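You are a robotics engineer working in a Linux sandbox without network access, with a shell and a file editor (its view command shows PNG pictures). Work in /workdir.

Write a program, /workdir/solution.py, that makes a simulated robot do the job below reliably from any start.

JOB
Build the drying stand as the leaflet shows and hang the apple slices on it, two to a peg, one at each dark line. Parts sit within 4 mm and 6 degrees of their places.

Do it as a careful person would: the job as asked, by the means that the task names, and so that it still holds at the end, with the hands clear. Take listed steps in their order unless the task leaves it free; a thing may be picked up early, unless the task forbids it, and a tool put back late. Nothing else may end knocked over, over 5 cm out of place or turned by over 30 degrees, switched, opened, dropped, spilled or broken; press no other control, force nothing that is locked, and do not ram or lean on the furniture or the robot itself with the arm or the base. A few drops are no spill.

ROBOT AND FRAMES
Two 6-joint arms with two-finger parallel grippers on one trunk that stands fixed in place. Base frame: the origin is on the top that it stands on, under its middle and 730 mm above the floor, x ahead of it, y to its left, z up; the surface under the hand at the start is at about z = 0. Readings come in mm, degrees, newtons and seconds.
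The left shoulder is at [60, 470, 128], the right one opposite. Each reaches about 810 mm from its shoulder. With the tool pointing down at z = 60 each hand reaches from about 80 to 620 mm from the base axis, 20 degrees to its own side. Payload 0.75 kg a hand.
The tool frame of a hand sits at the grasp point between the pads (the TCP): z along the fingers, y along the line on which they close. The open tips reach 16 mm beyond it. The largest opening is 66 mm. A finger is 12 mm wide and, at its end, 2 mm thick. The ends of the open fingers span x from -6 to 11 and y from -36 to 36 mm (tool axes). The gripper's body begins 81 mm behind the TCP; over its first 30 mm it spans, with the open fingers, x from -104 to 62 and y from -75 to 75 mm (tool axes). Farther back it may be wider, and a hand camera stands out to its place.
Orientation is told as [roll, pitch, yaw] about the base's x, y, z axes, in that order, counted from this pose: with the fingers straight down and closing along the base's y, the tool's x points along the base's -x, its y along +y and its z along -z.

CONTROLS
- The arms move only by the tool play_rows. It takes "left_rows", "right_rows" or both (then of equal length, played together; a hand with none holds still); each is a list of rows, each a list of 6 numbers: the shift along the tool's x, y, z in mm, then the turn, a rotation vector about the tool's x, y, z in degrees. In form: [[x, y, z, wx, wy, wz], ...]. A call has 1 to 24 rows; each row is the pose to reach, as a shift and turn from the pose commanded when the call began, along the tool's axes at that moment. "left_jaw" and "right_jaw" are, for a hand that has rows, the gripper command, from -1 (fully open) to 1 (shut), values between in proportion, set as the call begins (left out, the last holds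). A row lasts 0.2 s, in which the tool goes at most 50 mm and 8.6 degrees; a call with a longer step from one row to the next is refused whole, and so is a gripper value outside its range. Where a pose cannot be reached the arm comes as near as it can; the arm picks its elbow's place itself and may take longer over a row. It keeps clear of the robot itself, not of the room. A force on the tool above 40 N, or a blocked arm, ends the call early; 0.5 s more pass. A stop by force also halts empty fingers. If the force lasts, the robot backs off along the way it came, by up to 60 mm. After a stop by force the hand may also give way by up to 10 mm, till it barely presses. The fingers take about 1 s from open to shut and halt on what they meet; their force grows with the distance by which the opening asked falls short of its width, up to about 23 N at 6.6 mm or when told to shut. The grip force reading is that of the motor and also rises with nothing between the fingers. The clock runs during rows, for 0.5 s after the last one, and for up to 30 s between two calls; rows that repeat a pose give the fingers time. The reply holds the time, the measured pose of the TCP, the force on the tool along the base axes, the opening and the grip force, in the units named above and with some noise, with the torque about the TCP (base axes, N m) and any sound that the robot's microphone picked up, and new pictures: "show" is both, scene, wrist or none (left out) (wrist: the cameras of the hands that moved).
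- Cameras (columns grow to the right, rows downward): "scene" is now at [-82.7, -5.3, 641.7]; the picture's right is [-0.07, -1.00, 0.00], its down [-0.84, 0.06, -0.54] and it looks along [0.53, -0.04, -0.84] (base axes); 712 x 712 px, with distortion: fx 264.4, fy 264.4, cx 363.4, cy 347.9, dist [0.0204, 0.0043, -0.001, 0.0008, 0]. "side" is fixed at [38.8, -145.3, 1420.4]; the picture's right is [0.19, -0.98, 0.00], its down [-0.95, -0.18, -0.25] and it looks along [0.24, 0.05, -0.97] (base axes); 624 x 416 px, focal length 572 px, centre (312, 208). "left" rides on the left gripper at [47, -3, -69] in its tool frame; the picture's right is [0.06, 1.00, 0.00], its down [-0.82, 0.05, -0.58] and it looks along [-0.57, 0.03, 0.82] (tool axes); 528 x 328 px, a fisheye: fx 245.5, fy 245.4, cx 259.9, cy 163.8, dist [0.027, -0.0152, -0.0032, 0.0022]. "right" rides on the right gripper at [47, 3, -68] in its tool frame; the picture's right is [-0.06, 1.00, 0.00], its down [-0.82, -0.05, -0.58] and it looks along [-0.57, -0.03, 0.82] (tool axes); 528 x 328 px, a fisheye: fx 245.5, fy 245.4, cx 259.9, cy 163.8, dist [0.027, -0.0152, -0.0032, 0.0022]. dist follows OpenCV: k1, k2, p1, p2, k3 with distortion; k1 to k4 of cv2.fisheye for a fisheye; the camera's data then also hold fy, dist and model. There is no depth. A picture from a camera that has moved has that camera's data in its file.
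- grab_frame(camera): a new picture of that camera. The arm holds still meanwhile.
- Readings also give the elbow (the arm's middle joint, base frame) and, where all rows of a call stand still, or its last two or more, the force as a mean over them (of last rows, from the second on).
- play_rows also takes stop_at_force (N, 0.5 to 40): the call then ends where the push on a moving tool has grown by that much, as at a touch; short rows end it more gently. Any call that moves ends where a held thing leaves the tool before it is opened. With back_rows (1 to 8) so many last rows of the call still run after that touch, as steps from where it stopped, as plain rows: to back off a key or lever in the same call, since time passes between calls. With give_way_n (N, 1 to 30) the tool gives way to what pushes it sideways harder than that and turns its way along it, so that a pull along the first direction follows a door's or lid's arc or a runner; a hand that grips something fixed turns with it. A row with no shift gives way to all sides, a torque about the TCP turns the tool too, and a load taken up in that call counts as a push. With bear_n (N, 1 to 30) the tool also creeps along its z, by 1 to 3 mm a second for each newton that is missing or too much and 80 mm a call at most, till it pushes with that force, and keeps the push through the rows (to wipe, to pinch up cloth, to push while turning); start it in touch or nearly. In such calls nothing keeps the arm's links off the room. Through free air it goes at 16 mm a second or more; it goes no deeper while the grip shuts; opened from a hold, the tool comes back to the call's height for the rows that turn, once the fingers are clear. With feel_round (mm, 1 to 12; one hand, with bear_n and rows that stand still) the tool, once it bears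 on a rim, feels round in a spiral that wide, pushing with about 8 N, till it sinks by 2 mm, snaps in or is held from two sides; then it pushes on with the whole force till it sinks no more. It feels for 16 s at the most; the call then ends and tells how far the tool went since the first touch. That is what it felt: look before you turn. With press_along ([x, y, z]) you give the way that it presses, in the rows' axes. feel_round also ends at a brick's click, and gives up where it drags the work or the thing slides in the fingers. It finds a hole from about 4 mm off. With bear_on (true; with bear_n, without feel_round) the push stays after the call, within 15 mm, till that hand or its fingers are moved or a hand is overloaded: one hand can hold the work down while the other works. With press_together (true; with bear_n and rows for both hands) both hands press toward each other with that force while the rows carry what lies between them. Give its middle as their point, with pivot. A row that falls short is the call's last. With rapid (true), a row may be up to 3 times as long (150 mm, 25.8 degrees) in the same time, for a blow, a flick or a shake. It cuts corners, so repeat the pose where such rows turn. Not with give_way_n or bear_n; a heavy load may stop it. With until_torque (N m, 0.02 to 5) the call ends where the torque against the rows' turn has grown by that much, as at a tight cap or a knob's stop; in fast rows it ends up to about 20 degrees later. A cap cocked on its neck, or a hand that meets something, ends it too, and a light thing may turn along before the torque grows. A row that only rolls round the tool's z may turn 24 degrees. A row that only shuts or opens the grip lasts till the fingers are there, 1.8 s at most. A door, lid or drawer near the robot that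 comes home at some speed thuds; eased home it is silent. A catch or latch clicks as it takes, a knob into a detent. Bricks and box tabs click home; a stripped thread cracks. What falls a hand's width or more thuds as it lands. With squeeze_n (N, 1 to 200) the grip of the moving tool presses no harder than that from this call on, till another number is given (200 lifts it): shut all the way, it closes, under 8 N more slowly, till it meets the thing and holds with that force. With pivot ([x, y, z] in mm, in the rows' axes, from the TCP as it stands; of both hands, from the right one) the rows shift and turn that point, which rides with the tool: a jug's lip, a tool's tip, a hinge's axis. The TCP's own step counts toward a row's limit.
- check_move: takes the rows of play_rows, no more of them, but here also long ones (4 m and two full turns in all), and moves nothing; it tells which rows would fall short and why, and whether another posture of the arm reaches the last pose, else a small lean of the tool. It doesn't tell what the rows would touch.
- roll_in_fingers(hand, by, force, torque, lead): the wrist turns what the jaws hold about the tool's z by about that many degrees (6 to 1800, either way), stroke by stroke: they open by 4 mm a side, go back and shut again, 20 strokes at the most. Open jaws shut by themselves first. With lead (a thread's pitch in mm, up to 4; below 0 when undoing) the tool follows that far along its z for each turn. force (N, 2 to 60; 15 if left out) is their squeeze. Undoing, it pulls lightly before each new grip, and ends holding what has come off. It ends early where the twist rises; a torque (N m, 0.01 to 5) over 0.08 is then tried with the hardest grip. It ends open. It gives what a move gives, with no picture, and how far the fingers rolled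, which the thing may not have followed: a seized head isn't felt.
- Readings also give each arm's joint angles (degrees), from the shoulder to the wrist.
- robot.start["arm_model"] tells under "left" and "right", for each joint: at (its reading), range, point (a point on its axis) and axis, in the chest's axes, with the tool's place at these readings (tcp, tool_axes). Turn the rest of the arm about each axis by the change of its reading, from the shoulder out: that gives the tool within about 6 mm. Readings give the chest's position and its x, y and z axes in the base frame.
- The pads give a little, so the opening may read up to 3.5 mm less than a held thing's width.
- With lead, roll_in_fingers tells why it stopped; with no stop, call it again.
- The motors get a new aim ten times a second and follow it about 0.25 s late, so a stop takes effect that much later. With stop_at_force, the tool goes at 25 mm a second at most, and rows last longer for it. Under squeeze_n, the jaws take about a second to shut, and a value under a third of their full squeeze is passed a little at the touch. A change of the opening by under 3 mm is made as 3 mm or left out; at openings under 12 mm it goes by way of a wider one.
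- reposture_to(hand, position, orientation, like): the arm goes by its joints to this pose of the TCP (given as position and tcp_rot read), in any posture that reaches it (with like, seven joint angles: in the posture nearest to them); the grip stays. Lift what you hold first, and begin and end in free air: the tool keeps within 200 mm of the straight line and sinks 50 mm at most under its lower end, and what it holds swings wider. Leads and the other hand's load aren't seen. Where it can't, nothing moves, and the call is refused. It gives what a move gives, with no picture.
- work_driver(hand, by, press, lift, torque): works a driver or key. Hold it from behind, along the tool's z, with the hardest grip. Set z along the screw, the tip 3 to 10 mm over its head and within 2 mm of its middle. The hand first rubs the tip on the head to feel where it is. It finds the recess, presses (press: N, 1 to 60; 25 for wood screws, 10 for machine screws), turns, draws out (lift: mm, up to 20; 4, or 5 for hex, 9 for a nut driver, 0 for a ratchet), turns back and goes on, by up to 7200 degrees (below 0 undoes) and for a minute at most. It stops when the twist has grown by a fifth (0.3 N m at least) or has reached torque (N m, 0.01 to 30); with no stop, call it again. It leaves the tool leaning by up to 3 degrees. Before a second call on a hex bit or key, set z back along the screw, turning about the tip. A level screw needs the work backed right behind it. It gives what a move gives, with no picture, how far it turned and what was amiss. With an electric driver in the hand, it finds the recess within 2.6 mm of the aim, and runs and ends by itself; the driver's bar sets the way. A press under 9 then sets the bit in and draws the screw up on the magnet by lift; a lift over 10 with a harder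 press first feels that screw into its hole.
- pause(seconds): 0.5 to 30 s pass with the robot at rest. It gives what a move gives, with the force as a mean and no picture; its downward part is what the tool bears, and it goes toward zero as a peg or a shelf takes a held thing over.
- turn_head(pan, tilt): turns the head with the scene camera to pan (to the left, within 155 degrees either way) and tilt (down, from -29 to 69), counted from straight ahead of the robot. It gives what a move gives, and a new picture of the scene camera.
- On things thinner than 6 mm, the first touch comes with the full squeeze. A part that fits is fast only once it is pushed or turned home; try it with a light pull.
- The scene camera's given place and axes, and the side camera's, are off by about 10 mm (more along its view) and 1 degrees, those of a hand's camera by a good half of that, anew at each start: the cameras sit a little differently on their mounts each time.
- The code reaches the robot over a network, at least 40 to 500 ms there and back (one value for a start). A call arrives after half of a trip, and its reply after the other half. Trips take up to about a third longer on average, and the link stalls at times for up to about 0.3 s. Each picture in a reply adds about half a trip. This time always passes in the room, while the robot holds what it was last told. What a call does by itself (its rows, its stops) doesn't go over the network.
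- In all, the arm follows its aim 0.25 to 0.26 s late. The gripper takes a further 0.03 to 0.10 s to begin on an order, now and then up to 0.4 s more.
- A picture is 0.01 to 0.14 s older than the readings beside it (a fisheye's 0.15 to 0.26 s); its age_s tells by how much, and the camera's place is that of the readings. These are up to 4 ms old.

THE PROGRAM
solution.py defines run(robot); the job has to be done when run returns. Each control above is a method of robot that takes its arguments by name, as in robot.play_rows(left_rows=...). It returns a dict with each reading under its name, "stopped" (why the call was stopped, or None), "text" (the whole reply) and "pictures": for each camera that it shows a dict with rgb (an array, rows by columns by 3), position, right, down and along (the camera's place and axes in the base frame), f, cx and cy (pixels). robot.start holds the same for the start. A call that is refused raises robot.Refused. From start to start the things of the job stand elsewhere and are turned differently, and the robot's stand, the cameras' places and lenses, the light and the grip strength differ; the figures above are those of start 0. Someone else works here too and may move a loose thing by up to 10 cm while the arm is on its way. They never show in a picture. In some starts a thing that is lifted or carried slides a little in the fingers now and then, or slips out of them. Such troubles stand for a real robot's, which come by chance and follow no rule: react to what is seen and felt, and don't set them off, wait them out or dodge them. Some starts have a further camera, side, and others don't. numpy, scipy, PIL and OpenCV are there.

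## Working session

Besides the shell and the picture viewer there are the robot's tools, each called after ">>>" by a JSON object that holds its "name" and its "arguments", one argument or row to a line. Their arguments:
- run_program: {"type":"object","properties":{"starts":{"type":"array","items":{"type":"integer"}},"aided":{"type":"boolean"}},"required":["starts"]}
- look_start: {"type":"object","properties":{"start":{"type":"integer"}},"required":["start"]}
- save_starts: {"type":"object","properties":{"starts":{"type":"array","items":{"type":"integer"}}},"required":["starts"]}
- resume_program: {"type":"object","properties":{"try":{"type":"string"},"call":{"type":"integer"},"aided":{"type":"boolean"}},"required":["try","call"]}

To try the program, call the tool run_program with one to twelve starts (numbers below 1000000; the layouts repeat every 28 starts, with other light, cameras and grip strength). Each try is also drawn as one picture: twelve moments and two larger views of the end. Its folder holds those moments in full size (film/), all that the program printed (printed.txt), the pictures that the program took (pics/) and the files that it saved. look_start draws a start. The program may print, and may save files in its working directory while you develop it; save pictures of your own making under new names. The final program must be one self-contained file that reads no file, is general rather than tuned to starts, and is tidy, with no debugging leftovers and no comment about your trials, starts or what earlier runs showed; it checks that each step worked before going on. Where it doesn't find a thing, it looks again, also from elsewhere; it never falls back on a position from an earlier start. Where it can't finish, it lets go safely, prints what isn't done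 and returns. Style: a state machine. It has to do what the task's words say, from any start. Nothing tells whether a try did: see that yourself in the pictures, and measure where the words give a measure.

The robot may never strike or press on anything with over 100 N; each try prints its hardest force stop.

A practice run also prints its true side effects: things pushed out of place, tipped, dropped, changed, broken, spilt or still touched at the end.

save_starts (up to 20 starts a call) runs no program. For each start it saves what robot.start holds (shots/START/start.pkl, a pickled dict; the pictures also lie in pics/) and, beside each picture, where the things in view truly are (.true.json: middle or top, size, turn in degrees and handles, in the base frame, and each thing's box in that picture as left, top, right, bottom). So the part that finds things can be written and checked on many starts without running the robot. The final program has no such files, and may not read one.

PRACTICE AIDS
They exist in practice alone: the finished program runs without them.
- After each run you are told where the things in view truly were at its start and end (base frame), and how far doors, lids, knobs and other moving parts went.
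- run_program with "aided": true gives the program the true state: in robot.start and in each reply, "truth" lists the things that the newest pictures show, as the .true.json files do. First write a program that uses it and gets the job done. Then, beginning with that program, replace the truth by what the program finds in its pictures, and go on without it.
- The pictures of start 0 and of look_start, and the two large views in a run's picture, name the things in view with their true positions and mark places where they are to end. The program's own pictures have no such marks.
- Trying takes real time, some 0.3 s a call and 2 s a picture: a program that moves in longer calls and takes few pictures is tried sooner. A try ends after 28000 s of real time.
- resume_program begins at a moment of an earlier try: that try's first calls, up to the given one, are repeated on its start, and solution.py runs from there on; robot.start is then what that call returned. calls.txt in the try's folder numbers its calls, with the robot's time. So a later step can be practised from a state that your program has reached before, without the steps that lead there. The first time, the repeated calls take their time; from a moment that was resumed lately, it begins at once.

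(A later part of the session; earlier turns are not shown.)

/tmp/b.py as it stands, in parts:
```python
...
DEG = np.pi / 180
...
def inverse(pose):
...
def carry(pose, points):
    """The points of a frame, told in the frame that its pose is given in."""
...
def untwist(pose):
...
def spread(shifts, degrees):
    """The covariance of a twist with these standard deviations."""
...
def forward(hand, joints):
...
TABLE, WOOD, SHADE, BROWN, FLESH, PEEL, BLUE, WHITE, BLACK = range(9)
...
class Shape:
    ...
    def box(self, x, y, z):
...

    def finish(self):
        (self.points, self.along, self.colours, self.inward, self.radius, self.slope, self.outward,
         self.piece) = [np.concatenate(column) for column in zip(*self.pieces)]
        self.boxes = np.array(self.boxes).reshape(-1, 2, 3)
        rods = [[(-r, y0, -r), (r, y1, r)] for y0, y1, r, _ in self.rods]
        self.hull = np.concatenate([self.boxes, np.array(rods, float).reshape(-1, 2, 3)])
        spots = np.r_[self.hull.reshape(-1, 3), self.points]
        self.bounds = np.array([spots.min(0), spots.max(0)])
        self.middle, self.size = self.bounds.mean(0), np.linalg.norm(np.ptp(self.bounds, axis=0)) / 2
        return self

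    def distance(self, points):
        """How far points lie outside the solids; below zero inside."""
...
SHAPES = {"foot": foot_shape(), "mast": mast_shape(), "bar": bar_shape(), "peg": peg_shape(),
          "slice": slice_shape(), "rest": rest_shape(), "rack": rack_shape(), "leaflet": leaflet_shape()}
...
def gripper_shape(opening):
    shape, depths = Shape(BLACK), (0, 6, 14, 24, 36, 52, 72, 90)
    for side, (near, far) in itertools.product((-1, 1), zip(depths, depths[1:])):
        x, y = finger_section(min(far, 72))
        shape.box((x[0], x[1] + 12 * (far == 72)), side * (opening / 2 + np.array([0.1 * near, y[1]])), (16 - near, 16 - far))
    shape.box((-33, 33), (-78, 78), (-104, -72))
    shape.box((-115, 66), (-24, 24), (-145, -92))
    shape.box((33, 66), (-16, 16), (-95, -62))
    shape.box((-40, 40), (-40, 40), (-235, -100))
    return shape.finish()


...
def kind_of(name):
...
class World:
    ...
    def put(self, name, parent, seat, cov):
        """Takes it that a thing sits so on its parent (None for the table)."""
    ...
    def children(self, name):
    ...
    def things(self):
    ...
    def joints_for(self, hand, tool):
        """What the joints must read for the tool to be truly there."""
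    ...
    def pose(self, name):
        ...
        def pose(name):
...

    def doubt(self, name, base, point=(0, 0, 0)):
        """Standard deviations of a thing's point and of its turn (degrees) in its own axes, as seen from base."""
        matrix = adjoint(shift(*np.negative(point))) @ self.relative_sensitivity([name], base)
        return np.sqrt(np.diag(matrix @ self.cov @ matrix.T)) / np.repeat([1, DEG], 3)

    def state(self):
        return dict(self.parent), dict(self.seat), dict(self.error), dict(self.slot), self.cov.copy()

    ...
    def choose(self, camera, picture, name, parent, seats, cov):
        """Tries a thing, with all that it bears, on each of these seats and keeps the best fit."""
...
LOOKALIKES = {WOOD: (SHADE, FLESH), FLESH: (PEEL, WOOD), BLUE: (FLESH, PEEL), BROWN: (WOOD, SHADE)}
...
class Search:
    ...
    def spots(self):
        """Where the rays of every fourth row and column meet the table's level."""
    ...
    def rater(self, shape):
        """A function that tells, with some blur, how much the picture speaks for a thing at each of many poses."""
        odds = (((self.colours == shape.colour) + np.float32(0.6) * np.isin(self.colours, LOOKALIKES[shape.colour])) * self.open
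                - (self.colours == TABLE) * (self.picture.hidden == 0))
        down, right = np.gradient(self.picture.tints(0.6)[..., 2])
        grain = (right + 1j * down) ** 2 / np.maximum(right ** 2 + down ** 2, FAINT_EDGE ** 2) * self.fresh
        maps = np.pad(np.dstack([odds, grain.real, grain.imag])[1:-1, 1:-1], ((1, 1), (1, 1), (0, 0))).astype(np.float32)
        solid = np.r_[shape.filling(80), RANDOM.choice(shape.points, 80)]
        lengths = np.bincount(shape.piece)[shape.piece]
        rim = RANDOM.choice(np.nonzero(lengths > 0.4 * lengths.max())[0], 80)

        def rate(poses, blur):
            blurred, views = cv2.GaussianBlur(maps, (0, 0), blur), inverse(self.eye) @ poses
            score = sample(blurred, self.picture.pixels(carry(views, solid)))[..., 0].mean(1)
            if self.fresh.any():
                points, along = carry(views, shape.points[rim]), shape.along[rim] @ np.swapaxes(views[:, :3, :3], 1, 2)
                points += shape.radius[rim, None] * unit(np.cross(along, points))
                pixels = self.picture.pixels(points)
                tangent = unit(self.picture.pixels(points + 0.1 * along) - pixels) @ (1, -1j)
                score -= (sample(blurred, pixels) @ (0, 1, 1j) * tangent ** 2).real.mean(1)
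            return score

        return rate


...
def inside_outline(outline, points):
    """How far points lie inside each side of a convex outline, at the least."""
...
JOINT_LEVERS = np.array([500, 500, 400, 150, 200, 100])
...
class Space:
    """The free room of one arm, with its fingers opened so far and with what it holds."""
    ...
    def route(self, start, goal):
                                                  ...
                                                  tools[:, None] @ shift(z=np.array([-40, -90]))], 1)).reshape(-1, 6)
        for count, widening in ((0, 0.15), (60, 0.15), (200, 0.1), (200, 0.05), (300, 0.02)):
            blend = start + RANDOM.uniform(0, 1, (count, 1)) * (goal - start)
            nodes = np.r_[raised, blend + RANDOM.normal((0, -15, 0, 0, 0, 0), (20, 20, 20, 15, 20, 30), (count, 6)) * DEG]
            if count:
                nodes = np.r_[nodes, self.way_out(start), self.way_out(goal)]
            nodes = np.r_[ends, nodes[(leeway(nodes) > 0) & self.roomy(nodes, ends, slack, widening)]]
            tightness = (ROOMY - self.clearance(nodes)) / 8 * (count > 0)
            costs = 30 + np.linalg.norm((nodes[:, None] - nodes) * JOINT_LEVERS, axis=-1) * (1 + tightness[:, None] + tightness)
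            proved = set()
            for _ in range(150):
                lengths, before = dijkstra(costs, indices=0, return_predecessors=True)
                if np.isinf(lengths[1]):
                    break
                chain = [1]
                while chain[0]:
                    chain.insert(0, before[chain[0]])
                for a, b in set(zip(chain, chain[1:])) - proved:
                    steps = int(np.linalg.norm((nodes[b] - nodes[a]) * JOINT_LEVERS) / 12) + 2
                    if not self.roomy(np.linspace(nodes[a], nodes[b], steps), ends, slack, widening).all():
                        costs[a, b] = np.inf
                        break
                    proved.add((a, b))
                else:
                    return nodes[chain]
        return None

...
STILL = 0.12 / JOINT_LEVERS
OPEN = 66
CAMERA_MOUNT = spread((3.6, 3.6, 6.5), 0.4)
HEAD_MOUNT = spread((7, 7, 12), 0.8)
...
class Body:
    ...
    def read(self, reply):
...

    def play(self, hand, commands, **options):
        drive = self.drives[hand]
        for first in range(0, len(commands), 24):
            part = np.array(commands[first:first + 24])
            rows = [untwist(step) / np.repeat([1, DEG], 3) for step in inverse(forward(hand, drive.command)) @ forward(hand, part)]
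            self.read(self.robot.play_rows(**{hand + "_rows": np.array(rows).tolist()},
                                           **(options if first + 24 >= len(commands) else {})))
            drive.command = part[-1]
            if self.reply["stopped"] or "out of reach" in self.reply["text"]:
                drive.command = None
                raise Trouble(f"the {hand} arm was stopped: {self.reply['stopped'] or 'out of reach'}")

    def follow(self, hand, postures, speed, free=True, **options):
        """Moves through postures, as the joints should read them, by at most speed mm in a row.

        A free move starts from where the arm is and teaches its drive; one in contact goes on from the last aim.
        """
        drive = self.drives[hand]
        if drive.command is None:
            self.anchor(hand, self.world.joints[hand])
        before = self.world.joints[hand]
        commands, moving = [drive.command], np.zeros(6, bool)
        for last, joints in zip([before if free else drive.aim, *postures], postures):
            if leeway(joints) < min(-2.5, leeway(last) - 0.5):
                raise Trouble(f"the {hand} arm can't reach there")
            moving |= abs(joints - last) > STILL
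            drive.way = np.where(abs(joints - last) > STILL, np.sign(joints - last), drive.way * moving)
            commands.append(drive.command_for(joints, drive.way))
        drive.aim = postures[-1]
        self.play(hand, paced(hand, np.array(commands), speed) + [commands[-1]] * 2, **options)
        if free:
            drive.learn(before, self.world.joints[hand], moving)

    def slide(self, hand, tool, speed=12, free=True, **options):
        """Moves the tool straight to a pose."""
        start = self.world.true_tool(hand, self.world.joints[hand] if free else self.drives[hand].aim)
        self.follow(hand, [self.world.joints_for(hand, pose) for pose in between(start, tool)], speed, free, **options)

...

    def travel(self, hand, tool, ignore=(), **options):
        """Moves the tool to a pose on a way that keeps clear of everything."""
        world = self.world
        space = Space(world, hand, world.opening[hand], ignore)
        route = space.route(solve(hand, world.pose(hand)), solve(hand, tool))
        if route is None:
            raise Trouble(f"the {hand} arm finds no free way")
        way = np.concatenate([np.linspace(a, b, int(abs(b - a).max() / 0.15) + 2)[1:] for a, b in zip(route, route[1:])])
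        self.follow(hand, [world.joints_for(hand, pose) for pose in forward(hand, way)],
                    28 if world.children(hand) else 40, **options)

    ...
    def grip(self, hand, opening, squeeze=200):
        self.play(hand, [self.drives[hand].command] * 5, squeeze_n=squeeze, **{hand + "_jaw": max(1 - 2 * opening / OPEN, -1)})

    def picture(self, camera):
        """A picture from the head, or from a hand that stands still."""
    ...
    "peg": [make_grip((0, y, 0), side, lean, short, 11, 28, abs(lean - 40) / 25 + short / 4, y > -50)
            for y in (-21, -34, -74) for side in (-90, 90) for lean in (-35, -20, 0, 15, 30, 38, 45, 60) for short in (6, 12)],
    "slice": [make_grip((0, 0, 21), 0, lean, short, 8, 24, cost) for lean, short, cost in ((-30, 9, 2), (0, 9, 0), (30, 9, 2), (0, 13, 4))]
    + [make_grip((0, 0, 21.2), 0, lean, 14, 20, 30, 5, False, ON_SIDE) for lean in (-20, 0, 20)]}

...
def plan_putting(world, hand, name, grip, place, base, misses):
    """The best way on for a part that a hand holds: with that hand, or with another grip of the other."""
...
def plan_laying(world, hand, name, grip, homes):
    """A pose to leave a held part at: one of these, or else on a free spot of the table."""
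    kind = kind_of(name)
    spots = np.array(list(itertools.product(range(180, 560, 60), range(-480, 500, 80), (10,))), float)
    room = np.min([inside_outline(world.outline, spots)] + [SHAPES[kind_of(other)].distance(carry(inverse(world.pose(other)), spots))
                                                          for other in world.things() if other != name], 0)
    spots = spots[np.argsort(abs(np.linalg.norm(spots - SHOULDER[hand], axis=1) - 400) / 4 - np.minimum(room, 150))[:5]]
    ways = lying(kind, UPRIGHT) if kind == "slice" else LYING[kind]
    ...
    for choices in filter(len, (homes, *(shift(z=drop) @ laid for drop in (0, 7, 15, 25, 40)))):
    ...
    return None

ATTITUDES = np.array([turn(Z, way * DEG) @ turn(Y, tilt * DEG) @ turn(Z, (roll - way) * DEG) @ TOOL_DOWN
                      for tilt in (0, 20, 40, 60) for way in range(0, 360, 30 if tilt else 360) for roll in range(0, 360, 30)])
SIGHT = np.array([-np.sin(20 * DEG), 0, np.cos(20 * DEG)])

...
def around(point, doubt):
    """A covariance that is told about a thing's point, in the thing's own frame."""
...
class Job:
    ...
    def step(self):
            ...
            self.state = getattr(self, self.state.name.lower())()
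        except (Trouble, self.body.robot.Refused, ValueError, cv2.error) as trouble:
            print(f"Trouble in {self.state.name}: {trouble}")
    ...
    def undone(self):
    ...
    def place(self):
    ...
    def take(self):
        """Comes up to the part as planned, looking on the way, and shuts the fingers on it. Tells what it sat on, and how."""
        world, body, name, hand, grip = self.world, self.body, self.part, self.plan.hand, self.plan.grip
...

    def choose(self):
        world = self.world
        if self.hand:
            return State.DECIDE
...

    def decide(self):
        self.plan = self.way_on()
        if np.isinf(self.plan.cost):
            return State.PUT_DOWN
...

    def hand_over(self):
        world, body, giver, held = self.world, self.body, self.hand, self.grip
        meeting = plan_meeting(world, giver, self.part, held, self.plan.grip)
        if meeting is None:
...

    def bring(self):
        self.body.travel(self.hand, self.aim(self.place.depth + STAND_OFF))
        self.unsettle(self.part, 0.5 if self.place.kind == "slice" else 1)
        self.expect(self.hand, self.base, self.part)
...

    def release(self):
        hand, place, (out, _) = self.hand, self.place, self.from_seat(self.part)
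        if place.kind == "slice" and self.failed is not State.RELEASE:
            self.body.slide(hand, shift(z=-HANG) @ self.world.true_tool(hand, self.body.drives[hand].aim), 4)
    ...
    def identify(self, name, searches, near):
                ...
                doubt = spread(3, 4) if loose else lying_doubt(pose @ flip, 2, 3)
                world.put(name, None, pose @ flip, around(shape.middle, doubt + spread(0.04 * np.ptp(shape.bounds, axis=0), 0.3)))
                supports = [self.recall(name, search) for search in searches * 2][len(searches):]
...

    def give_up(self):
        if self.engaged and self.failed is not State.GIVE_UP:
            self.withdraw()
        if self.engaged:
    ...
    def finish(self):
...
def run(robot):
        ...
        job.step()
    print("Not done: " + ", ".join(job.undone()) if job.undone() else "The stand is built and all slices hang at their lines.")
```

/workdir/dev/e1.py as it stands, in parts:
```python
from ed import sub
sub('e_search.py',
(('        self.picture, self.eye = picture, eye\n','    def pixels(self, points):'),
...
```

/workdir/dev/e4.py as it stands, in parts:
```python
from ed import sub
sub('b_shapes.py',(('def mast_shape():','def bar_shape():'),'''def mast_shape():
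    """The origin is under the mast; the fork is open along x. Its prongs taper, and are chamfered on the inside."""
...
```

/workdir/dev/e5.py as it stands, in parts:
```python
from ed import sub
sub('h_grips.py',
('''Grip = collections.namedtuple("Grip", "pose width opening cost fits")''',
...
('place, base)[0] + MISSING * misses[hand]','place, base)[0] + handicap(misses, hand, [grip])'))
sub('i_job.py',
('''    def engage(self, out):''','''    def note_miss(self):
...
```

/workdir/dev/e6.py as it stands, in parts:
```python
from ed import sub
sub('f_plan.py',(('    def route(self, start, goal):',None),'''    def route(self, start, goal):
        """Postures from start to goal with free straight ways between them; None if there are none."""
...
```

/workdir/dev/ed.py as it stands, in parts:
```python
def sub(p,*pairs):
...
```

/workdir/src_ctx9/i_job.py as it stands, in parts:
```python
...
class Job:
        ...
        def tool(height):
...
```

```bash
cd /workdir/dev; cat > e110.py <<'E'
from ed import sub
sub('b_shapes.py',
 ('''        shape.box((x[0], x[1] + 12 * (far == 72)), side * (opening / 2 + np.array([0.1 * near, y[1]])), (16 - near, 16 - far))
''','''        across = side * (opening / 2 + np.array([0.1 * near, y[1]]))
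        shape.box((x[0], x[1] + 12 * (far == 72)), across, (16 - near, 16 - far))
'''))
sub('d_world.py',(('    def doubt(self, name, base','    def state(self):'),''))
sub('e_search.py',
 (('        odds = (((self.colours == shape.colour)','        down, right = np.gradient'),
  '''        alike = (self.colours == shape.colour) + np.float32(0.6) * np.isin(self.colours, LOOKALIKES[shape.colour])
        odds = alike * self.open - (self.colours == TABLE) * (self.picture.hidden == 0)
'''))
sub('f_plan.py',
 ('''            costs = 30 + np.linalg.norm((nodes[:, None] - nodes) * JOINT_LEVERS, axis=-1) * (1 + tightness[:, None] + tightness)
            proved = set()
''','''            apart = np.linalg.norm((nodes[:, None] - nodes) * JOINT_LEVERS, axis=-1)
            costs, proved = 30 + apart * (1 + tightness[:, None] + tightness), set()
'''),
 ("steps = int(np.linalg.norm((nodes[b] - nodes[a]) * JOINT_LEVERS) / 12) + 2","steps = int(apart[a, b] / 12) + 2"))
sub('g_arms.py',
 (('    def play(self, hand, commands, **options):','            drive.command = part[-1]'),
  '''    def play(self, hand, commands, **options):
        """Sends commands for the joints as rows for the tool."""
        drive = self.drives[hand]
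        for first in range(0, len(commands), MOST_ROWS):
            part = np.array(commands[first:first + MOST_ROWS])
            steps = inverse(forward(hand, drive.command)) @ forward(hand, part)
            rows = [(untwist(step) / np.repeat([1, DEG], 3)).tolist() for step in steps]
            self.read(self.robot.play_rows(**{hand + "_rows": rows}, **options))
'''),
 ('OPEN = 66\n','OPEN, MOST_ROWS = 66, 24\n'),
 ('speed, free=True, **options):\n        """Moves through','speed, free=True):\n        """Moves through'),
 ('[commands[-1]] * 2, **options)','[commands[-1]] * 2)'),
 ('speed=12, free=True, **options):','speed=12, free=True):'),
 ('speed, free, **options)','speed, free)'),
 ('def travel(self, hand, tool, ignore=(), **options):','def travel(self, hand, tool):'),
 ('''        space = Space(world, hand, world.opening[hand], ignore)
        route = space.route(''','''        route = Space(world, hand, world.opening[hand]).route('''),
 ('''        self.follow(hand, [world.joints_for(hand, pose) for pose in forward(hand, way)],
                    28 if world.children(hand) else 40, **options)''',
  '''        postures = [world.joints_for(hand, pose) for pose in forward(hand, way)]
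        self.follow(hand, postures, 28 if world.children(hand) else 40)'''),
 ('''        self.play(hand, [self.drives[hand].command] * 5, squeeze_n=squeeze, **{hand + "_jaw": max(1 - 2 * opening / OPEN, -1)})''',
  '''        jaw = {hand + "_jaw": max(1 - 2 * opening / OPEN, -1)}
        self.play(hand, [self.drives[hand].command] * 5, squeeze_n=squeeze, **jaw)'''))
sub('h_grips.py',
 ('''            for y in (-21, -34, -74) for side in (-90, 90) for lean in (-35, -20, 0, 15, 30, 38, 45, 60) for short in (6, 12)],''',
  '''            for y in (-21, -34, -74) for side in (-90, 90)
            for lean in (-35, -20, 0, 15, 30, 38, 45, 60) for short in (6, 12)],'''),
 ('''8, 24, cost) for lean, short, cost in''','''8, 24, cost)
              for lean, short, cost in'''),
 (('    room = np.min([inside_outline(world.outline, spots)]','    spots = spots[np.argsort('),
  '''    others = [other for other in world.things() if other != name]
    apart = [SHAPES[kind_of(other)].distance(carry(inverse(world.pose(other)), spots)) for other in others]
    room = np.min([inside_outline(world.outline, spots), *apart], 0)
'''),
 ('''else 360) for roll in range(0, 360, 30)])''','''else 360)
                      for roll in range(0, 360, 30)])'''))
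sub('i_job.py',
 ('''"""Comes up to the part as planned, looking on the way, and shuts the fingers on it. Tells what it sat on, and how."""''',
  '''"""Comes up to the part, looking on the way, and shuts the fingers on it. Tells what it sat on, and how."""'''),
 ('''        world = self.world
        self.grip = self.grip._replace(pose=inverse(world.seat[self.part]))
        return plan_putting(world, self.hand, self.part, self.grip, self.place, world.pose(self.base), self.misses[self.goal])''',
  '''        world, misses = self.world, self.misses[self.goal]
        self.grip = self.grip._replace(pose=inverse(world.seat[self.part]))
        return plan_putting(world, self.hand, self.part, self.grip, self.place, world.pose(self.base), misses)'''),
 ('''                world.put(name, None, pose @ flip, around(shape.middle, doubt + spread(0.04 * np.ptp(shape.bounds, axis=0), 0.3)))''',
  '''                doubt = doubt + spread(0.04 * np.ptp(shape.bounds, axis=0), 0.3)
                world.put(name, None, pose @ flip, around(shape.middle, doubt))'''),
 ('''    print("Not done: " + ", ".join(job.undone()) if job.undone() else "The stand is built and all slices hang at their lines.")''',
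  '''    undone = job.undone()
    print("Not done: " + ", ".join(undone) if undone else "The stand is built and all slices hang at their lines.")'''),
 ('''    def choose(self):
        world = self.world
''','''    def choose(self):
        """Settles what is in doubt first; then takes the next empty place, with a look over the stand between stages."""
'''),
 ('ValueError, cv2.error) as trouble','ValueError, LookupError, cv2.error) as trouble'),
 ('''    def decide(self):
''','''    def decide(self):
        """Chooses between bringing the held part, passing it to the other hand and putting it down."""
'''),
 ('''    def hand_over(self):
''','''    def hand_over(self):
        """Holds the part out before the trunk, where the other hand takes it."""
'''),
 ('''    def bring(self):
''','''    def bring(self):
        """Carries the part to just before its place, and checks that both are as expected."""
'''),
 ('''    def release(self):
''','''    def release(self):
        """Lets go, a slice only once it rests on its peg, and looks whether the part sits at its place."""
'''),
 ('''    def give_up(self):
''','''    def give_up(self):
        """Leaves the held part in its place if it is well in, and otherwise puts it down."""
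'''),
 ('''    def finish(self):
''','''    def finish(self):
        """Takes the hands clear of the stand."""
'''))
E
PYTHONPATH=. python e110.py && cd .. && python dev/build.py /tmp/b.py && cd dev && time python dry.py 2>&1 | tail -8 | cut -c1-200; cd ..; cp dev/stub.py solution.py
```

```text
2322 lines
20 [ 392. -114.   96.] 809 R0 R0 | L11 L12 L>15 L>15 | R0 R2 R0 R2 | R0 R2 R0 R2 | 8s
21 [ 441. -151.  -87.] 822 R2 R2 | L3 L>13 L>13 L>13 | R0 R0 R0 R0 | R0 R0 R0 R0 | 9s
22 [ 434. -222.    8.] 732 L>15 R0 | R5 R6 L>13 L>13 | R1 R0 R0 R0 | R0 R0 R0 R0 | 7s
23 [ 403. -136.   87.] 746 R0 R2 | L11 R14 L>15 L>15 | R0 R0 R0 R0 | R0 R0 R0 R0 | 8s
24 [ 429. -169.  174.] 674 R1 R0 | L>17 R13 L8 L4 | R1 R/3 R0 R0 | R0 R/3 R0 R0 | 8s
25 [ 568. -225. -171.] 852 R2 R3 | R20 R13 L>14 L>13 | R0 R/4 R0 R2 | R0 R/5 R0 R2 | 7s
26 [ 558. -209. -163.] 836 R2 R3 | R18 R11 L>13 L>13 | R0 R/4 R0 R1 | R0 R/4 R0 R1 | 6s
27 [307. -44. -90.] 705 L3 R1 | L4 L8 L11 L>14 | R0 R0 R0 R0 | R0 R0 R0 R0 | 9s
real	4m14.004s
user	4m12.273s
sys	0m1.057s
```

>>> {"name": "run_program", "arguments": {
  "starts": [120,121,122,123,124,125,126,127,128,129,130,131]
}}

```text
start 120: the program ran to its end; ended at 1213 s after 619 calls; force stops 0; side effects: none; picture: runs/035_start120/film.png
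truly, at the start (base frame, mm): drying stand foot middle [533.0, -207.0, 29.0], turned -167.0 degrees; forked mast middle [202.0, -94.0, 73.0], turned 135.0 degrees; cross bar middle [298.0, -125.0, 15.0], turned -93.0 degrees; drying peg middle [397.0, 257.0, 27.0], turned -94.0 degrees; cored apple slice middle [260.0, -440.0, 38.0], turned -73.0 degrees; cored apple slice middle [284.0, -517.0, 38.0], turned -73.0 degrees; drying peg middle [394.0, 213.0, 27.0], turned -94.0 degrees; cored apple slice middle [302.0, -427.0, 38.0], turned -73.0 degrees; cored apple slice middle [326.0, -504.0, 38.0], turned -73.0 degrees; drying peg middle [391.0, 173.0, 27.0], turned -94.0 degrees; cored apple slice middle [344.0, -415.0, 38.0], turned -73.0 degrees; cored apple slice middle [368.0, -491.0, 38.0], turned -73.0 degrees; drying peg middle [388.0, 131.0, 27.0], turned -94.0 degrees; cored apple slice middle [387.0, -402.0, 38.0], turned -73.0 degrees; cored apple slice middle [410.0, -478.0, 38.0], turned -73.0 degrees; peg rest middle [383.0, 194.0, 14.0], turned -94.0 degrees
truly, at the end (base frame, mm): drying stand foot middle [533.0, -207.0, 29.0], turned -167.0 degrees; forked mast middle [545.0, -259.0, 97.0], turned -167.0 degrees; cross bar middle [544.0, -258.0, 155.0], turned -167.0 degrees; drying peg middle [409.0, -230.0, 148.0], turned 15.0 degrees; cored apple slice middle [491.0, -220.0, 143.0], turned 33.0 degrees; cored apple slice middle [655.0, -182.0, 143.0], turned 36.0 degrees; drying peg middle [489.0, -212.0, 148.0], turned 16.0 degrees; cored apple slice middle [412.0, -238.0, 143.0], turned 20.0 degrees; cored apple slice middle [579.0, -201.0, 143.0], turned 34.0 degrees; drying peg middle [575.0, -192.0, 148.0], turned 17.0 degrees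; cored apple slice middle [482.0, -176.0, 138.0], turned 17.0 degrees; cored apple slice middle [644.0, -138.0, 138.0], turned 21.0 degrees; drying peg middle [653.0, -174.0, 148.0], turned -166.0 degrees; cored apple slice middle [399.0, -194.0, 138.0], turned 16.0 degrees; cored apple slice middle [568.0, -157.0, 138.0], turned 25.0 degrees; slice rack middle [335.0, -459.0, 12.0], turned -73.0 degrees
undone [] end DONE 14 calls 619 real 1453

start 121: the program ran to its end; ended at 1097 s after 552 calls; force stops 0; side effects: none; picture: runs/035_start121/film.png
truly, at the start (base frame, mm): drying stand foot middle [455.0, -136.0, 29.0], turned -95.0 degrees; forked mast middle [277.0, 116.0, 73.0], turned -81.0 degrees; cross bar middle [151.0, -53.0, 15.0], turned -85.0 degrees; drying peg middle [491.0, 211.0, 27.0], turned -107.0 degrees; cored apple slice middle [458.0, -399.0, 38.0], turned -115.0 degrees; cored apple slice middle [425.0, -471.0, 38.0], turned -115.0 degrees; drying peg middle [478.0, 170.0, 27.0], turned -107.0 degrees; cored apple slice middle [498.0, -417.0, 38.0], turned -115.0 degrees; cored apple slice middle [465.0, -490.0, 38.0], turned -115.0 degrees; drying peg middle [466.0, 131.0, 27.0], turned -107.0 degrees; cored apple slice middle [538.0, -435.0, 38.0], turned -115.0 degrees; cored apple slice middle [505.0, -508.0, 38.0], turned -115.0 degrees; drying peg middle [454.0, 91.0, 27.0], turned -107.0 degrees; cored apple slice middle [578.0, -454.0, 38.0], turned -115.0 degrees; cored apple slice middle [545.0, -526.0, 38.0], turned -115.0 degrees; peg rest middle [463.0, 154.0, 14.0], turned -107.0 degrees
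truly, at the end (base frame, mm): drying stand foot middle [455.0, -136.0, 29.0], turned -95.0 degrees; forked mast middle [509.0, -141.0, 97.0], turned -95.0 degrees; cross bar middle [507.0, -141.0, 155.0], turned 85.0 degrees; drying peg middle [440.0, -260.0, 148.0], turned 83.0 degrees; cored apple slice middle [470.0, -13.0, 143.0], turned 107.0 degrees; cored apple slice middle [454.0, -182.0, 143.0], turned -93.0 degrees; drying peg middle [445.0, -183.0, 148.0], turned 85.0 degrees; cored apple slice middle [463.0, -93.0, 143.0], turned -93.0 degrees; cored apple slice middle [449.0, -261.0, 143.0], turned 86.0 degrees; drying peg middle [454.0, -91.0, 148.0], turned -105.0 degrees; cored apple slice middle [424.0, -12.0, 138.0], turned -91.0 degrees; cored apple slice middle [408.0, -181.0, 137.0], turned -96.0 degrees; drying peg middle [460.0, -13.0, 148.0], turned -98.0 degrees; cored apple slice middle [418.0, -87.0, 138.0], turned -97.0 degrees; cored apple slice middle [402.0, -256.0, 138.0], turned -98.0 degrees; slice rack middle [501.0, -462.0, 12.0], turned -115.0 degrees
undone [] end DONE 14 calls 552 real 1314

start 122: the program ran to its end; ended at 1255 s after 626 calls; force stops 0; side effects: none; picture: runs/035_start122/film.png
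truly, at the start (base frame, mm): drying stand foot middle [441.0, -90.0, 29.0], turned -94.0 degrees; forked mast middle [305.0, 167.0, 73.0], turned 2.0 degrees; cross bar middle [222.0, -65.0, 15.0], turned 98.0 degrees; drying peg middle [445.0, 311.0, 27.0], turned -101.0 degrees; cored apple slice middle [348.0, -372.0, 38.0], turned -99.0 degrees; cored apple slice middle [336.0, -451.0, 38.0], turned -99.0 degrees; drying peg middle [437.0, 269.0, 27.0], turned -101.0 degrees; cored apple slice middle [392.0, -379.0, 38.0], turned -99.0 degrees; cored apple slice middle [380.0, -458.0, 38.0], turned -99.0 degrees; drying peg middle [430.0, 229.0, 27.0], turned -101.0 degrees; cored apple slice middle [435.0, -385.0, 38.0], turned -99.0 degrees; cored apple slice middle [424.0, -464.0, 38.0], turned -99.0 degrees; drying peg middle [422.0, 188.0, 27.0], turned -101.0 degrees; cored apple slice middle [479.0, -392.0, 38.0], turned -99.0 degrees; cored apple slice middle [467.0, -471.0, 38.0], turned -99.0 degrees; peg rest middle [424.0, 251.0, 14.0], turned -101.0 degrees
truly, at the end (base frame, mm): drying stand foot middle [441.0, -90.0, 29.0], turned -94.0 degrees; forked mast middle [494.0, -94.0, 97.0], turned -94.0 degrees; cross bar middle [492.0, -94.0, 155.0], turned 86.0 degrees; drying peg middle [428.0, -216.0, 148.0], turned 88.0 degrees; cored apple slice middle [453.0, 35.0, 143.0], turned 92.0 degrees; cored apple slice middle [443.0, -135.0, 143.0], turned -94.0 degrees; drying peg middle [433.0, -135.0, 148.0], turned 85.0 degrees; cored apple slice middle [450.0, -46.0, 143.0], turned -91.0 degrees; cored apple slice middle [437.0, -216.0, 143.0], turned -95.0 degrees; drying peg middle [438.0, -47.0, 148.0], turned -96.0 degrees; cored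 apple slice middle [406.0, 40.0, 138.0], turned 93.0 degrees; cored apple slice middle [396.0, -133.0, 138.0], turned -94.0 degrees; drying peg middle [443.0, 37.0, 148.0], turned -100.0 degrees; cored apple slice middle [402.0, -46.0, 138.0], turned 90.0 degrees; cored apple slice middle [390.0, -215.0, 138.0], turned -95.0 degrees; slice rack middle [405.0, -421.0, 12.0], turned -98.0 degrees
undone [] end DONE 14 calls 626 real 1423

start 123: the program ran to its end; ended at 1041 s after 493 calls; force stops 0; side effects: none; picture: runs/035_start123/film.png
truly, at the start (base frame, mm): drying stand foot middle [423.0, -174.0, 29.0], turned 179.0 degrees; forked mast middle [172.0, 107.0, 73.0], turned -65.0 degrees; cross bar middle [112.0, -122.0, 15.0], turned -87.0 degrees; drying peg middle [325.0, 192.0, 27.0], turned -89.0 degrees; cored apple slice middle [214.0, -331.0, 38.0], turned -90.0 degrees; cored apple slice middle [215.0, -411.0, 38.0], turned -90.0 degrees; drying peg middle [326.0, 148.0, 27.0], turned -89.0 degrees; cored apple slice middle [258.0, -331.0, 38.0], turned -90.0 degrees; cored apple slice middle [259.0, -411.0, 38.0], turned -90.0 degrees; drying peg middle [327.0, 108.0, 27.0], turned -89.0 degrees; cored apple slice middle [302.0, -330.0, 38.0], turned -90.0 degrees; cored apple slice middle [303.0, -410.0, 38.0], turned -90.0 degrees; drying peg middle [328.0, 66.0, 27.0], turned -89.0 degrees; cored apple slice middle [346.0, -330.0, 38.0], turned -90.0 degrees; cored apple slice middle [347.0, -410.0, 38.0], turned -90.0 degrees; peg rest middle [317.0, 128.0, 14.0], turned -89.0 degrees
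truly, at the end (base frame, mm): drying stand foot middle [423.0, -174.0, 29.0], turned 179.0 degrees; forked mast middle [422.0, -228.0, 97.0], turned 179.0 degrees; cross bar middle [421.0, -228.0, 154.0], turned -1.0 degrees; drying peg middle [295.0, -169.0, 149.0], turned -178.0 degrees; cored apple slice middle [294.0, -178.0, 144.0], turned -178.0 degrees; cored apple slice middle [379.0, -180.0, 144.0], turned -177.0 degrees; drying peg middle [379.0, -170.0, 149.0], turned -179.0 degrees; cored apple slice middle [467.0, -182.0, 144.0], turned -179.0 degrees; cored apple slice middle [547.0, -180.0, 144.0], turned 2.0 degrees; drying peg middle [466.0, -171.0, 149.0], turned -179.0 degrees; cored apple slice middle [303.0, -330.0, 39.0], turned -89.0 degrees; cored apple slice middle [381.0, -134.0, 139.0], turned 1.0 degrees; drying peg middle [548.0, -171.0, 149.0], turned 179.0 degrees; cored apple slice middle [347.0, -330.0, 39.0], turned -89.0 degrees; cored apple slice middle [348.0, -410.0, 39.0], turned -89.0 degrees; slice rack middle [281.0, -371.0, 12.0], turned -89.0 degrees
undone ['inner line of peg 1', 'outer line of peg 1', 'outer line of peg 4', 'outer line of peg 2'] end DONE 11 calls 493 real 1191

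start 124: the program ran to its end; ended at 1363 s after 640 calls; force stops 0; side effects: none; picture: runs/035_start124/film.png
truly, at the start (base frame, mm): drying stand foot middle [315.0, -176.0, 29.0], turned -88.0 degrees; forked mast middle [129.0, -4.0, 73.0], turned 40.0 degrees; cross bar middle [46.0, -124.0, 15.0], turned -164.0 degrees; drying peg middle [366.0, 171.0, 27.0], turned -96.0 degrees; cored apple slice middle [232.0, -400.0, 38.0], turned -105.0 degrees; cored apple slice middle [212.0, -477.0, 38.0], turned -105.0 degrees; drying peg middle [361.0, 127.0, 27.0], turned -96.0 degrees; cored apple slice middle [275.0, -411.0, 38.0], turned -105.0 degrees; cored apple slice middle [254.0, -488.0, 38.0], turned -105.0 degrees; drying peg middle [357.0, 87.0, 27.0], turned -96.0 degrees; cored apple slice middle [317.0, -423.0, 38.0], turned -105.0 degrees; cored apple slice middle [296.0, -500.0, 38.0], turned -105.0 degrees; drying peg middle [353.0, 45.0, 27.0], turned -96.0 degrees; cored apple slice middle [360.0, -434.0, 38.0], turned -105.0 degrees; cored apple slice middle [339.0, -511.0, 38.0], turned -105.0 degrees; peg rest middle [349.0, 108.0, 14.0], turned -96.0 degrees
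truly, at the end (base frame, mm): drying stand foot middle [315.0, -176.0, 29.0], turned -88.0 degrees; forked mast middle [368.0, -174.0, 97.0], turned 92.0 degrees; cross bar middle [366.0, -174.0, 155.0], turned -88.0 degrees; drying peg middle [314.0, -300.0, 148.0], turned 87.0 degrees; cored apple slice middle [313.0, -50.0, 143.0], turned 97.0 degrees; cored apple slice middle [320.0, -223.0, 143.0], turned 92.0 degrees; drying peg middle [311.0, -223.0, 148.0], turned -91.0 degrees; cored apple slice middle [316.0, -132.0, 143.0], turned 93.0 degrees; cored apple slice middle [321.0, -300.0, 143.0], turned 90.0 degrees; drying peg middle [308.0, -132.0, 148.0], turned -92.0 degrees; cored apple slice middle [265.0, -53.0, 137.0], turned 94.0 degrees; cored apple slice middle [276.0, -224.0, 138.0], turned 88.0 degrees; drying peg middle [303.0, -51.0, 148.0], turned -93.0 degrees; cored apple slice middle [269.0, -134.0, 138.0], turned 94.0 degrees; cored apple slice middle [278.0, -300.0, 138.0], turned -92.0 degrees; slice rack middle [286.0, -456.0, 12.0], turned -105.0 degrees
undone [] end DONE 14 calls 640 real 1630

start 125: the program ran to its end; ended at 1202 s after 591 calls; force stops 0; side effects: none; picture: runs/035_start125/film.png
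truly, at the start (base frame, mm): drying stand foot middle [353.0, -129.0, 29.0], turned 86.0 degrees; forked mast middle [253.0, 102.0, 73.0], turned 168.0 degrees; cross bar middle [111.0, 2.0, 15.0], turned 99.0 degrees; drying peg middle [427.0, 217.0, 27.0], turned -105.0 degrees; cored apple slice middle [283.0, -485.0, 38.0], turned -58.0 degrees; cored apple slice middle [326.0, -552.0, 38.0], turned -58.0 degrees; drying peg middle [416.0, 175.0, 27.0], turned -105.0 degrees; cored apple slice middle [320.0, -461.0, 38.0], turned -58.0 degrees; cored apple slice middle [363.0, -528.0, 38.0], turned -58.0 degrees; drying peg middle [405.0, 136.0, 27.0], turned -105.0 degrees; cored apple slice middle [358.0, -437.0, 38.0], turned -58.0 degrees; cored apple slice middle [400.0, -505.0, 38.0], turned -58.0 degrees; drying peg middle [394.0, 96.0, 27.0], turned -105.0 degrees; cored apple slice middle [395.0, -414.0, 38.0], turned -58.0 degrees; cored apple slice middle [438.0, -481.0, 38.0], turned -58.0 degrees; slice rack middle [360.0, -483.0, 12.0], turned -58.0 degrees
truly, at the end (base frame, mm): drying stand foot middle [353.0, -129.0, 29.0], turned 86.0 degrees; forked mast middle [300.0, -126.0, 97.0], turned 86.0 degrees; cross bar middle [302.0, -126.0, 155.0], turned 86.0 degrees; drying peg middle [349.0, -257.0, 148.0], turned -101.0 degrees; cored apple slice middle [347.0, -172.0, 143.0], turned -90.0 degrees; cored apple slice middle [340.0, -256.0, 143.0], turned -95.0 degrees; drying peg middle [356.0, -173.0, 148.0], turned -91.0 degrees; cored apple slice middle [361.0, -2.0, 143.0], turned 66.0 degrees; cored apple slice middle [391.0, -173.0, 138.0], turned 82.0 degrees; drying peg middle [362.0, -86.0, 148.0], turned 90.0 degrees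; cored apple slice middle [353.0, -84.0, 143.0], turned 79.0 degrees; cored apple slice middle [386.0, -262.0, 138.0], turned 82.0 degrees; drying peg middle [369.0, -4.0, 148.0], turned 92.0 degrees; cored apple slice middle [406.0, -4.0, 138.0], turned 68.0 degrees; cored apple slice middle [398.0, -89.0, 138.0], turned 81.0 degrees; slice rack middle [359.0, -483.0, 12.0], turned -58.0 degrees
undone [] end DONE 14 calls 591 real 1453

start 126: the program ran to its end; ended at 1410 s after 618 calls; force stops 0; side effects: none; picture: runs/035_start126/film.png
truly, at the start (base frame, mm): drying stand foot middle [397.0, -158.0, 29.0], turned 104.0 degrees; forked mast middle [170.0, 111.0, 73.0], turned 3.0 degrees; cross bar middle [208.0, -209.0, 15.0], turned -102.0 degrees; drying peg middle [395.0, 203.0, 27.0], turned -75.0 degrees; cored apple slice middle [401.0, -396.0, 38.0], turned -88.0 degrees; cored apple slice middle [403.0, -476.0, 38.0], turned -88.0 degrees; drying peg middle [406.0, 160.0, 27.0], turned -75.0 degrees; cored apple slice middle [445.0, -395.0, 38.0], turned -88.0 degrees; cored apple slice middle [447.0, -475.0, 38.0], turned -88.0 degrees; drying peg middle [416.0, 121.0, 27.0], turned -75.0 degrees; cored apple slice middle [489.0, -393.0, 38.0], turned -88.0 degrees; cored apple slice middle [491.0, -473.0, 38.0], turned -88.0 degrees; drying peg middle [427.0, 81.0, 27.0], turned -75.0 degrees; cored apple slice middle [533.0, -392.0, 38.0], turned -88.0 degrees; cored apple slice middle [535.0, -472.0, 38.0], turned -88.0 degrees; peg rest middle [401.0, 138.0, 14.0], turned -75.0 degrees
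truly, at the end (base frame, mm): drying stand foot middle [397.0, -158.0, 29.0], turned 104.0 degrees; forked mast middle [345.0, -172.0, 97.0], turned -76.0 degrees; cross bar middle [347.0, -171.0, 155.0], turned 104.0 degrees; drying peg middle [433.0, -279.0, 148.0], turned 133.0 degrees; cored apple slice middle [363.0, -37.0, 143.0], turned 91.0 degrees; cored apple slice middle [403.0, -204.0, 143.0], turned -77.0 degrees; drying peg middle [413.0, -201.0, 148.0], turned 136.0 degrees; cored apple slice middle [382.0, -119.0, 143.0], turned 95.0 degrees; cored apple slice middle [424.0, -282.0, 143.0], turned -79.0 degrees; drying peg middle [391.0, -116.0, 148.0], turned 106.0 degrees; cored apple slice middle [406.0, -25.0, 138.0], turned 83.0 degrees; cored apple slice middle [448.0, -191.0, 138.0], turned 95.0 degrees; drying peg middle [372.0, -35.0, 148.0], turned 115.0 degrees; cored apple slice middle [427.0, -107.0, 138.0], turned 88.0 degrees; cored apple slice middle [469.0, -269.0, 138.0], turned 97.0 degrees; slice rack middle [465.0, -434.0, 12.0], turned -89.0 degrees
undone [] end DONE 14 calls 618 real 1654

start 127: the program ran to its end; ended at 1304 s after 601 calls; force stops 0; side effects: none; picture: runs/035_start127/film.png
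truly, at the start (base frame, mm): drying stand foot middle [552.0, -181.0, 29.0], turned -173.0 degrees; forked mast middle [230.0, -189.0, 73.0], turned -164.0 degrees; cross bar middle [305.0, 21.0, 15.0], turned -174.0 degrees; drying peg middle [456.0, 218.0, 27.0], turned -118.0 degrees; cored apple slice middle [399.0, -453.0, 38.0], turned -63.0 degrees; cored apple slice middle [436.0, -525.0, 38.0], turned -63.0 degrees; drying peg middle [436.0, 180.0, 27.0], turned -118.0 degrees; cored apple slice middle [439.0, -433.0, 38.0], turned -63.0 degrees; cored apple slice middle [475.0, -505.0, 38.0], turned -63.0 degrees; drying peg middle [417.0, 144.0, 27.0], turned -118.0 degrees; cored apple slice middle [478.0, -413.0, 38.0], turned -63.0 degrees; cored apple slice middle [514.0, -485.0, 38.0], turned -63.0 degrees; drying peg middle [397.0, 107.0, 27.0], turned -118.0 degrees; cored apple slice middle [517.0, -393.0, 38.0], turned -63.0 degrees; cored apple slice middle [553.0, -465.0, 38.0], turned -63.0 degrees; peg rest middle [417.0, 167.0, 14.0], turned -118.0 degrees
truly, at the end (base frame, mm): drying stand foot middle [552.0, -181.0, 29.0], turned -173.0 degrees; forked mast middle [558.0, -234.0, 97.0], turned -173.0 degrees; cross bar middle [557.0, -233.0, 155.0], turned -173.0 degrees; drying peg middle [425.0, -191.0, 148.0], turned 9.0 degrees; cored apple slice middle [505.0, -190.0, 143.0], turned 14.0 degrees; cored apple slice middle [427.0, -199.0, 143.0], turned 14.0 degrees; drying peg middle [505.0, -180.0, 148.0], turned 12.0 degrees; cored apple slice middle [673.0, -171.0, 143.0], turned 17.0 degrees; cored apple slice middle [597.0, -179.0, 143.0], turned 22.0 degrees; drying peg middle [595.0, -170.0, 148.0], turned 8.0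 degrees; cored apple slice middle [500.0, -145.0, 138.0], turned 14.0 degrees; cored apple slice middle [666.0, -124.0, 138.0], turned 18.0 degrees; drying peg middle [672.0, -161.0, 148.0], turned 13.0 degrees; cored apple slice middle [422.0, -156.0, 138.0], turned 12.0 degrees; cored apple slice middle [592.0, -135.0, 138.0], turned 21.0 degrees; slice rack middle [475.0, -459.0, 12.0], turned -63.0 degrees
undone [] end DONE 14 calls 601 real 1540

start 128: the program ran to its end; ended at 1096 s after 538 calls; force stops 0; side effects: none; picture: runs/035_start128/film.png
truly, at the start (base frame, mm): drying stand foot middle [342.0, -53.0, 29.0], turned 0.0 degrees; forked mast middle [53.0, 269.0, 73.0], turned 83.0 degrees; cross bar middle [-6.0, 131.0, 15.0], turned 161.0 degrees; drying peg middle [233.0, 361.0, 27.0], turned -114.0 degrees; cored apple slice middle [155.0, -229.0, 38.0], turned -99.0 degrees; cored apple slice middle [143.0, -308.0, 38.0], turned -99.0 degrees; drying peg middle [215.0, 321.0, 27.0], turned -114.0 degrees; cored apple slice middle [199.0, -236.0, 38.0], turned -99.0 degrees; cored apple slice middle [187.0, -315.0, 38.0], turned -99.0 degrees; drying peg middle [199.0, 284.0, 27.0], turned -114.0 degrees; cored apple slice middle [242.0, -243.0, 38.0], turned -99.0 degrees; cored apple slice middle [230.0, -322.0, 38.0], turned -99.0 degrees; drying peg middle [182.0, 246.0, 27.0], turned -114.0 degrees; cored apple slice middle [286.0, -249.0, 38.0], turned -99.0 degrees; cored apple slice middle [274.0, -328.0, 38.0], turned -99.0 degrees; leaflet middle [484.0, 383.0, 133.0], turned -97.0 degrees
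truly, at the end (base frame, mm): drying stand foot middle [342.0, -53.0, 29.0], turned 0.0 degrees; forked mast middle [342.0, 1.0, 97.0], turned 180.0 degrees; cross bar middle [342.0, -1.0, 155.0], turned 180.0 degrees; drying peg middle [216.0, -58.0, 148.0], turned -2.0 degrees; cored apple slice middle [298.0, -94.0, 138.0], turned -178.0 degrees; cored apple slice middle [296.0, -48.0, 143.0], turned 178.0 degrees; drying peg middle [297.0, -58.0, 148.0], turned 2.0 degrees; cored apple slice middle [464.0, -95.0, 138.0], turned -8.0 degrees; cored apple slice middle [467.0, -49.0, 143.0], turned -7.0 degrees; drying peg middle [387.0, -58.0, 148.0], turned -179.0 degrees; cored apple slice middle [216.0, -96.0, 138.0], turned -179.0 degrees; cored apple slice middle [215.0, -47.0, 143.0], turned 180.0 degrees; drying peg middle [466.0, -59.0, 148.0], turned 178.0 degrees; cored apple slice middle [387.0, -95.0, 138.0], turned 179.0 degrees; cored apple slice middle [386.0, -50.0, 143.0], turned 178.0 degrees; leaflet middle [484.0, 383.0, 133.0], turned -97.0 degrees
undone [] end DONE 14 calls 538 real 1312

start 129: the program ran to its end; ended at 1435 s after 608 calls; force stops 0; side effects: none; picture: runs/035_start129/film.png
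truly, at the start (base frame, mm): drying stand foot middle [363.0, -134.0, 29.0], turned -96.0 degrees; forked mast middle [438.0, 259.0, 73.0], turned -89.0 degrees; cross bar middle [166.0, -81.0, 15.0], turned 101.0 degrees; drying peg middle [287.0, 229.0, 27.0], turned -74.0 degrees; cored apple slice middle [340.0, -392.0, 38.0], turned -93.0 degrees; cored apple slice middle [336.0, -472.0, 38.0], turned -93.0 degrees; drying peg middle [300.0, 187.0, 27.0], turned -74.0 degrees; cored apple slice middle [384.0, -394.0, 38.0], turned -93.0 degrees; cored apple slice middle [379.0, -474.0, 38.0], turned -93.0 degrees; drying peg middle [311.0, 148.0, 27.0], turned -74.0 degrees; cored apple slice middle [428.0, -397.0, 38.0], turned -93.0 degrees; cored apple slice middle [423.0, -476.0, 38.0], turned -93.0 degrees; drying peg middle [323.0, 108.0, 27.0], turned -74.0 degrees; cored apple slice middle [472.0, -399.0, 38.0], turned -93.0 degrees; cored apple slice middle [467.0, -479.0, 38.0], turned -93.0 degrees; peg rest middle [296.0, 165.0, 14.0], turned -74.0 degrees
truly, at the end (base frame, mm): drying stand foot middle [363.0, -134.0, 29.0], turned -96.0 degrees; forked mast middle [416.0, -139.0, 97.0], turned -96.0 degrees; cross bar middle [414.0, -138.0, 155.0], turned -96.0 degrees; drying peg middle [344.0, -258.0, 148.0], turned 84.0 degrees; cored apple slice middle [378.0, -7.0, 143.0], turned 89.0 degrees; cored apple slice middle [362.0, -180.0, 143.0], turned 87.0 degrees; drying peg middle [352.0, -178.0, 148.0], turned -99.0 degrees; cored apple slice middle [371.0, -88.0, 143.0], turned 89.0 degrees; cored apple slice middle [354.0, -259.0, 143.0], turned 87.0 degrees; drying peg middle [362.0, -88.0, 148.0], turned -100.0 degrees; cored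 apple slice middle [334.0, -4.0, 138.0], turned 84.0 degrees; cored apple slice middle [316.0, -175.0, 138.0], turned 86.0 degrees; drying peg middle [369.0, -7.0, 148.0], turned -98.0 degrees; cored apple slice middle [325.0, -85.0, 138.0], turned 87.0 degrees; cored apple slice middle [306.0, -254.0, 138.0], turned 86.0 degrees; slice rack middle [403.0, -435.0, 12.0], turned -93.0 degrees
undone [] end DONE 14 calls 608 real 1623

start 130: the program ran to its end; ended at 1146 s after 552 calls; force stops 0; side effects: none; picture: runs/035_start130/film.png
truly, at the start (base frame, mm): drying stand foot middle [460.0, -133.0, 29.0], turned -90.0 degrees; forked mast middle [212.0, -168.0, 73.0], turned -37.0 degrees; cross bar middle [316.0, -181.0, 15.0], turned -83.0 degrees; drying peg middle [395.0, 231.0, 27.0], turned -91.0 degrees; cored apple slice middle [292.0, -409.0, 38.0], turned -102.0 degrees; cored apple slice middle [275.0, -487.0, 38.0], turned -102.0 degrees; drying peg middle [394.0, 188.0, 27.0], turned -91.0 degrees; cored apple slice middle [335.0, -418.0, 38.0], turned -102.0 degrees; cored apple slice middle [318.0, -496.0, 38.0], turned -102.0 degrees; drying peg middle [394.0, 147.0, 27.0], turned -91.0 degrees; cored apple slice middle [378.0, -427.0, 38.0], turned -102.0 degrees; cored apple slice middle [361.0, -506.0, 38.0], turned -102.0 degrees; drying peg middle [394.0, 105.0, 27.0], turned -91.0 degrees; cored apple slice middle [421.0, -437.0, 38.0], turned -102.0 degrees; cored apple slice middle [404.0, -515.0, 38.0], turned -102.0 degrees; peg rest middle [384.0, 167.0, 14.0], turned -91.0 degrees
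truly, at the end (base frame, mm): drying stand foot middle [460.0, -133.0, 29.0], turned -90.0 degrees; forked mast middle [514.0, -133.0, 97.0], turned -90.0 degrees; cross bar middle [512.0, -133.0, 155.0], turned -90.0 degrees; drying peg middle [455.0, -259.0, 148.0], turned 89.0 degrees; cored apple slice middle [466.0, -11.0, 143.0], turned 99.0 degrees; cored apple slice middle [466.0, -176.0, 143.0], turned -86.0 degrees; drying peg middle [455.0, -177.0, 148.0], turned 90.0 degrees; cored apple slice middle [465.0, -91.0, 143.0], turned -87.0 degrees; cored apple slice middle [463.0, -260.0, 143.0], turned 93.0 degrees; drying peg middle [455.0, -90.0, 148.0], turned -93.0 degrees; cored apple slice middle [419.0, -11.0, 138.0], turned -86.0 degrees; cored apple slice middle [419.0, -176.0, 138.0], turned -93.0 degrees; drying peg middle [455.0, -10.0, 148.0], turned -92.0 degrees; cored apple slice middle [419.0, -91.0, 138.0], turned -89.0 degrees; cored apple slice middle [418.0, -258.0, 138.0], turned 92.0 degrees; slice rack middle [348.0, -462.0, 12.0], turned -102.0 degrees
undone [] end DONE 14 calls 552 real 1353

start 131: the program ran to its end; ended at 1068 s after 537 calls; force stops 0; side effects: none; picture: runs/035_start131/film.png
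truly, at the start (base frame, mm): drying stand foot middle [528.0, -124.0, 29.0], turned -2.0 degrees; forked mast middle [347.0, 283.0, 73.0], turned -116.0 degrees; cross bar middle [187.0, -255.0, 15.0], turned 121.0 degrees; drying peg middle [382.0, 152.0, 27.0], turned -122.0 degrees; cored apple slice middle [411.0, -302.0, 38.0], turned -85.0 degrees; cored apple slice middle [418.0, -382.0, 38.0], turned -85.0 degrees; drying peg middle [359.0, 115.0, 27.0], turned -122.0 degrees; cored apple slice middle [455.0, -299.0, 38.0], turned -85.0 degrees; cored apple slice middle [462.0, -378.0, 38.0], turned -85.0 degrees; drying peg middle [337.0, 81.0, 27.0], turned -122.0 degrees; cored apple slice middle [498.0, -295.0, 38.0], turned -85.0 degrees; cored apple slice middle [505.0, -374.0, 38.0], turned -85.0 degrees; drying peg middle [315.0, 46.0, 27.0], turned -122.0 degrees; cored apple slice middle [542.0, -291.0, 38.0], turned -85.0 degrees; cored apple slice middle [549.0, -371.0, 38.0], turned -85.0 degrees; peg rest middle [340.0, 104.0, 14.0], turned -122.0 degrees
truly, at the end (base frame, mm): drying stand foot middle [528.0, -124.0, 29.0], turned -3.0 degrees; forked mast middle [530.0, -70.0, 97.0], turned 177.0 degrees; cross bar middle [530.0, -72.0, 155.0], turned -3.0 degrees; drying peg middle [402.0, -124.0, 148.0], turned -12.0 degrees; cored apple slice middle [652.0, -124.0, 143.0], turned -16.0 degrees; cored apple slice middle [481.0, -117.0, 143.0], turned 176.0 degrees; drying peg middle [482.0, -127.0, 148.0], turned -12.0 degrees; cored apple slice middle [575.0, -122.0, 143.0], turned -17.0 degrees; cored apple slice middle [403.0, -116.0, 143.0], turned -8.0 degrees; drying peg middle [574.0, -131.0, 148.0], turned -10.0 degrees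; cored apple slice middle [650.0, -172.0, 138.0], turned -18.0 degrees; cored apple slice middle [481.0, -163.0, 138.0], turned 178.0 degrees; drying peg middle [651.0, -134.0, 148.0], turned -151.0 degrees; cored apple slice middle [573.0, -168.0, 138.0], turned -12.0 degrees; cored apple slice middle [400.0, -161.0, 138.0], turned -4.0 degrees; slice rack middle [479.0, -337.0, 12.0], turned -85.0 degrees
undone [] end DONE 14 calls 537 real 1261
```

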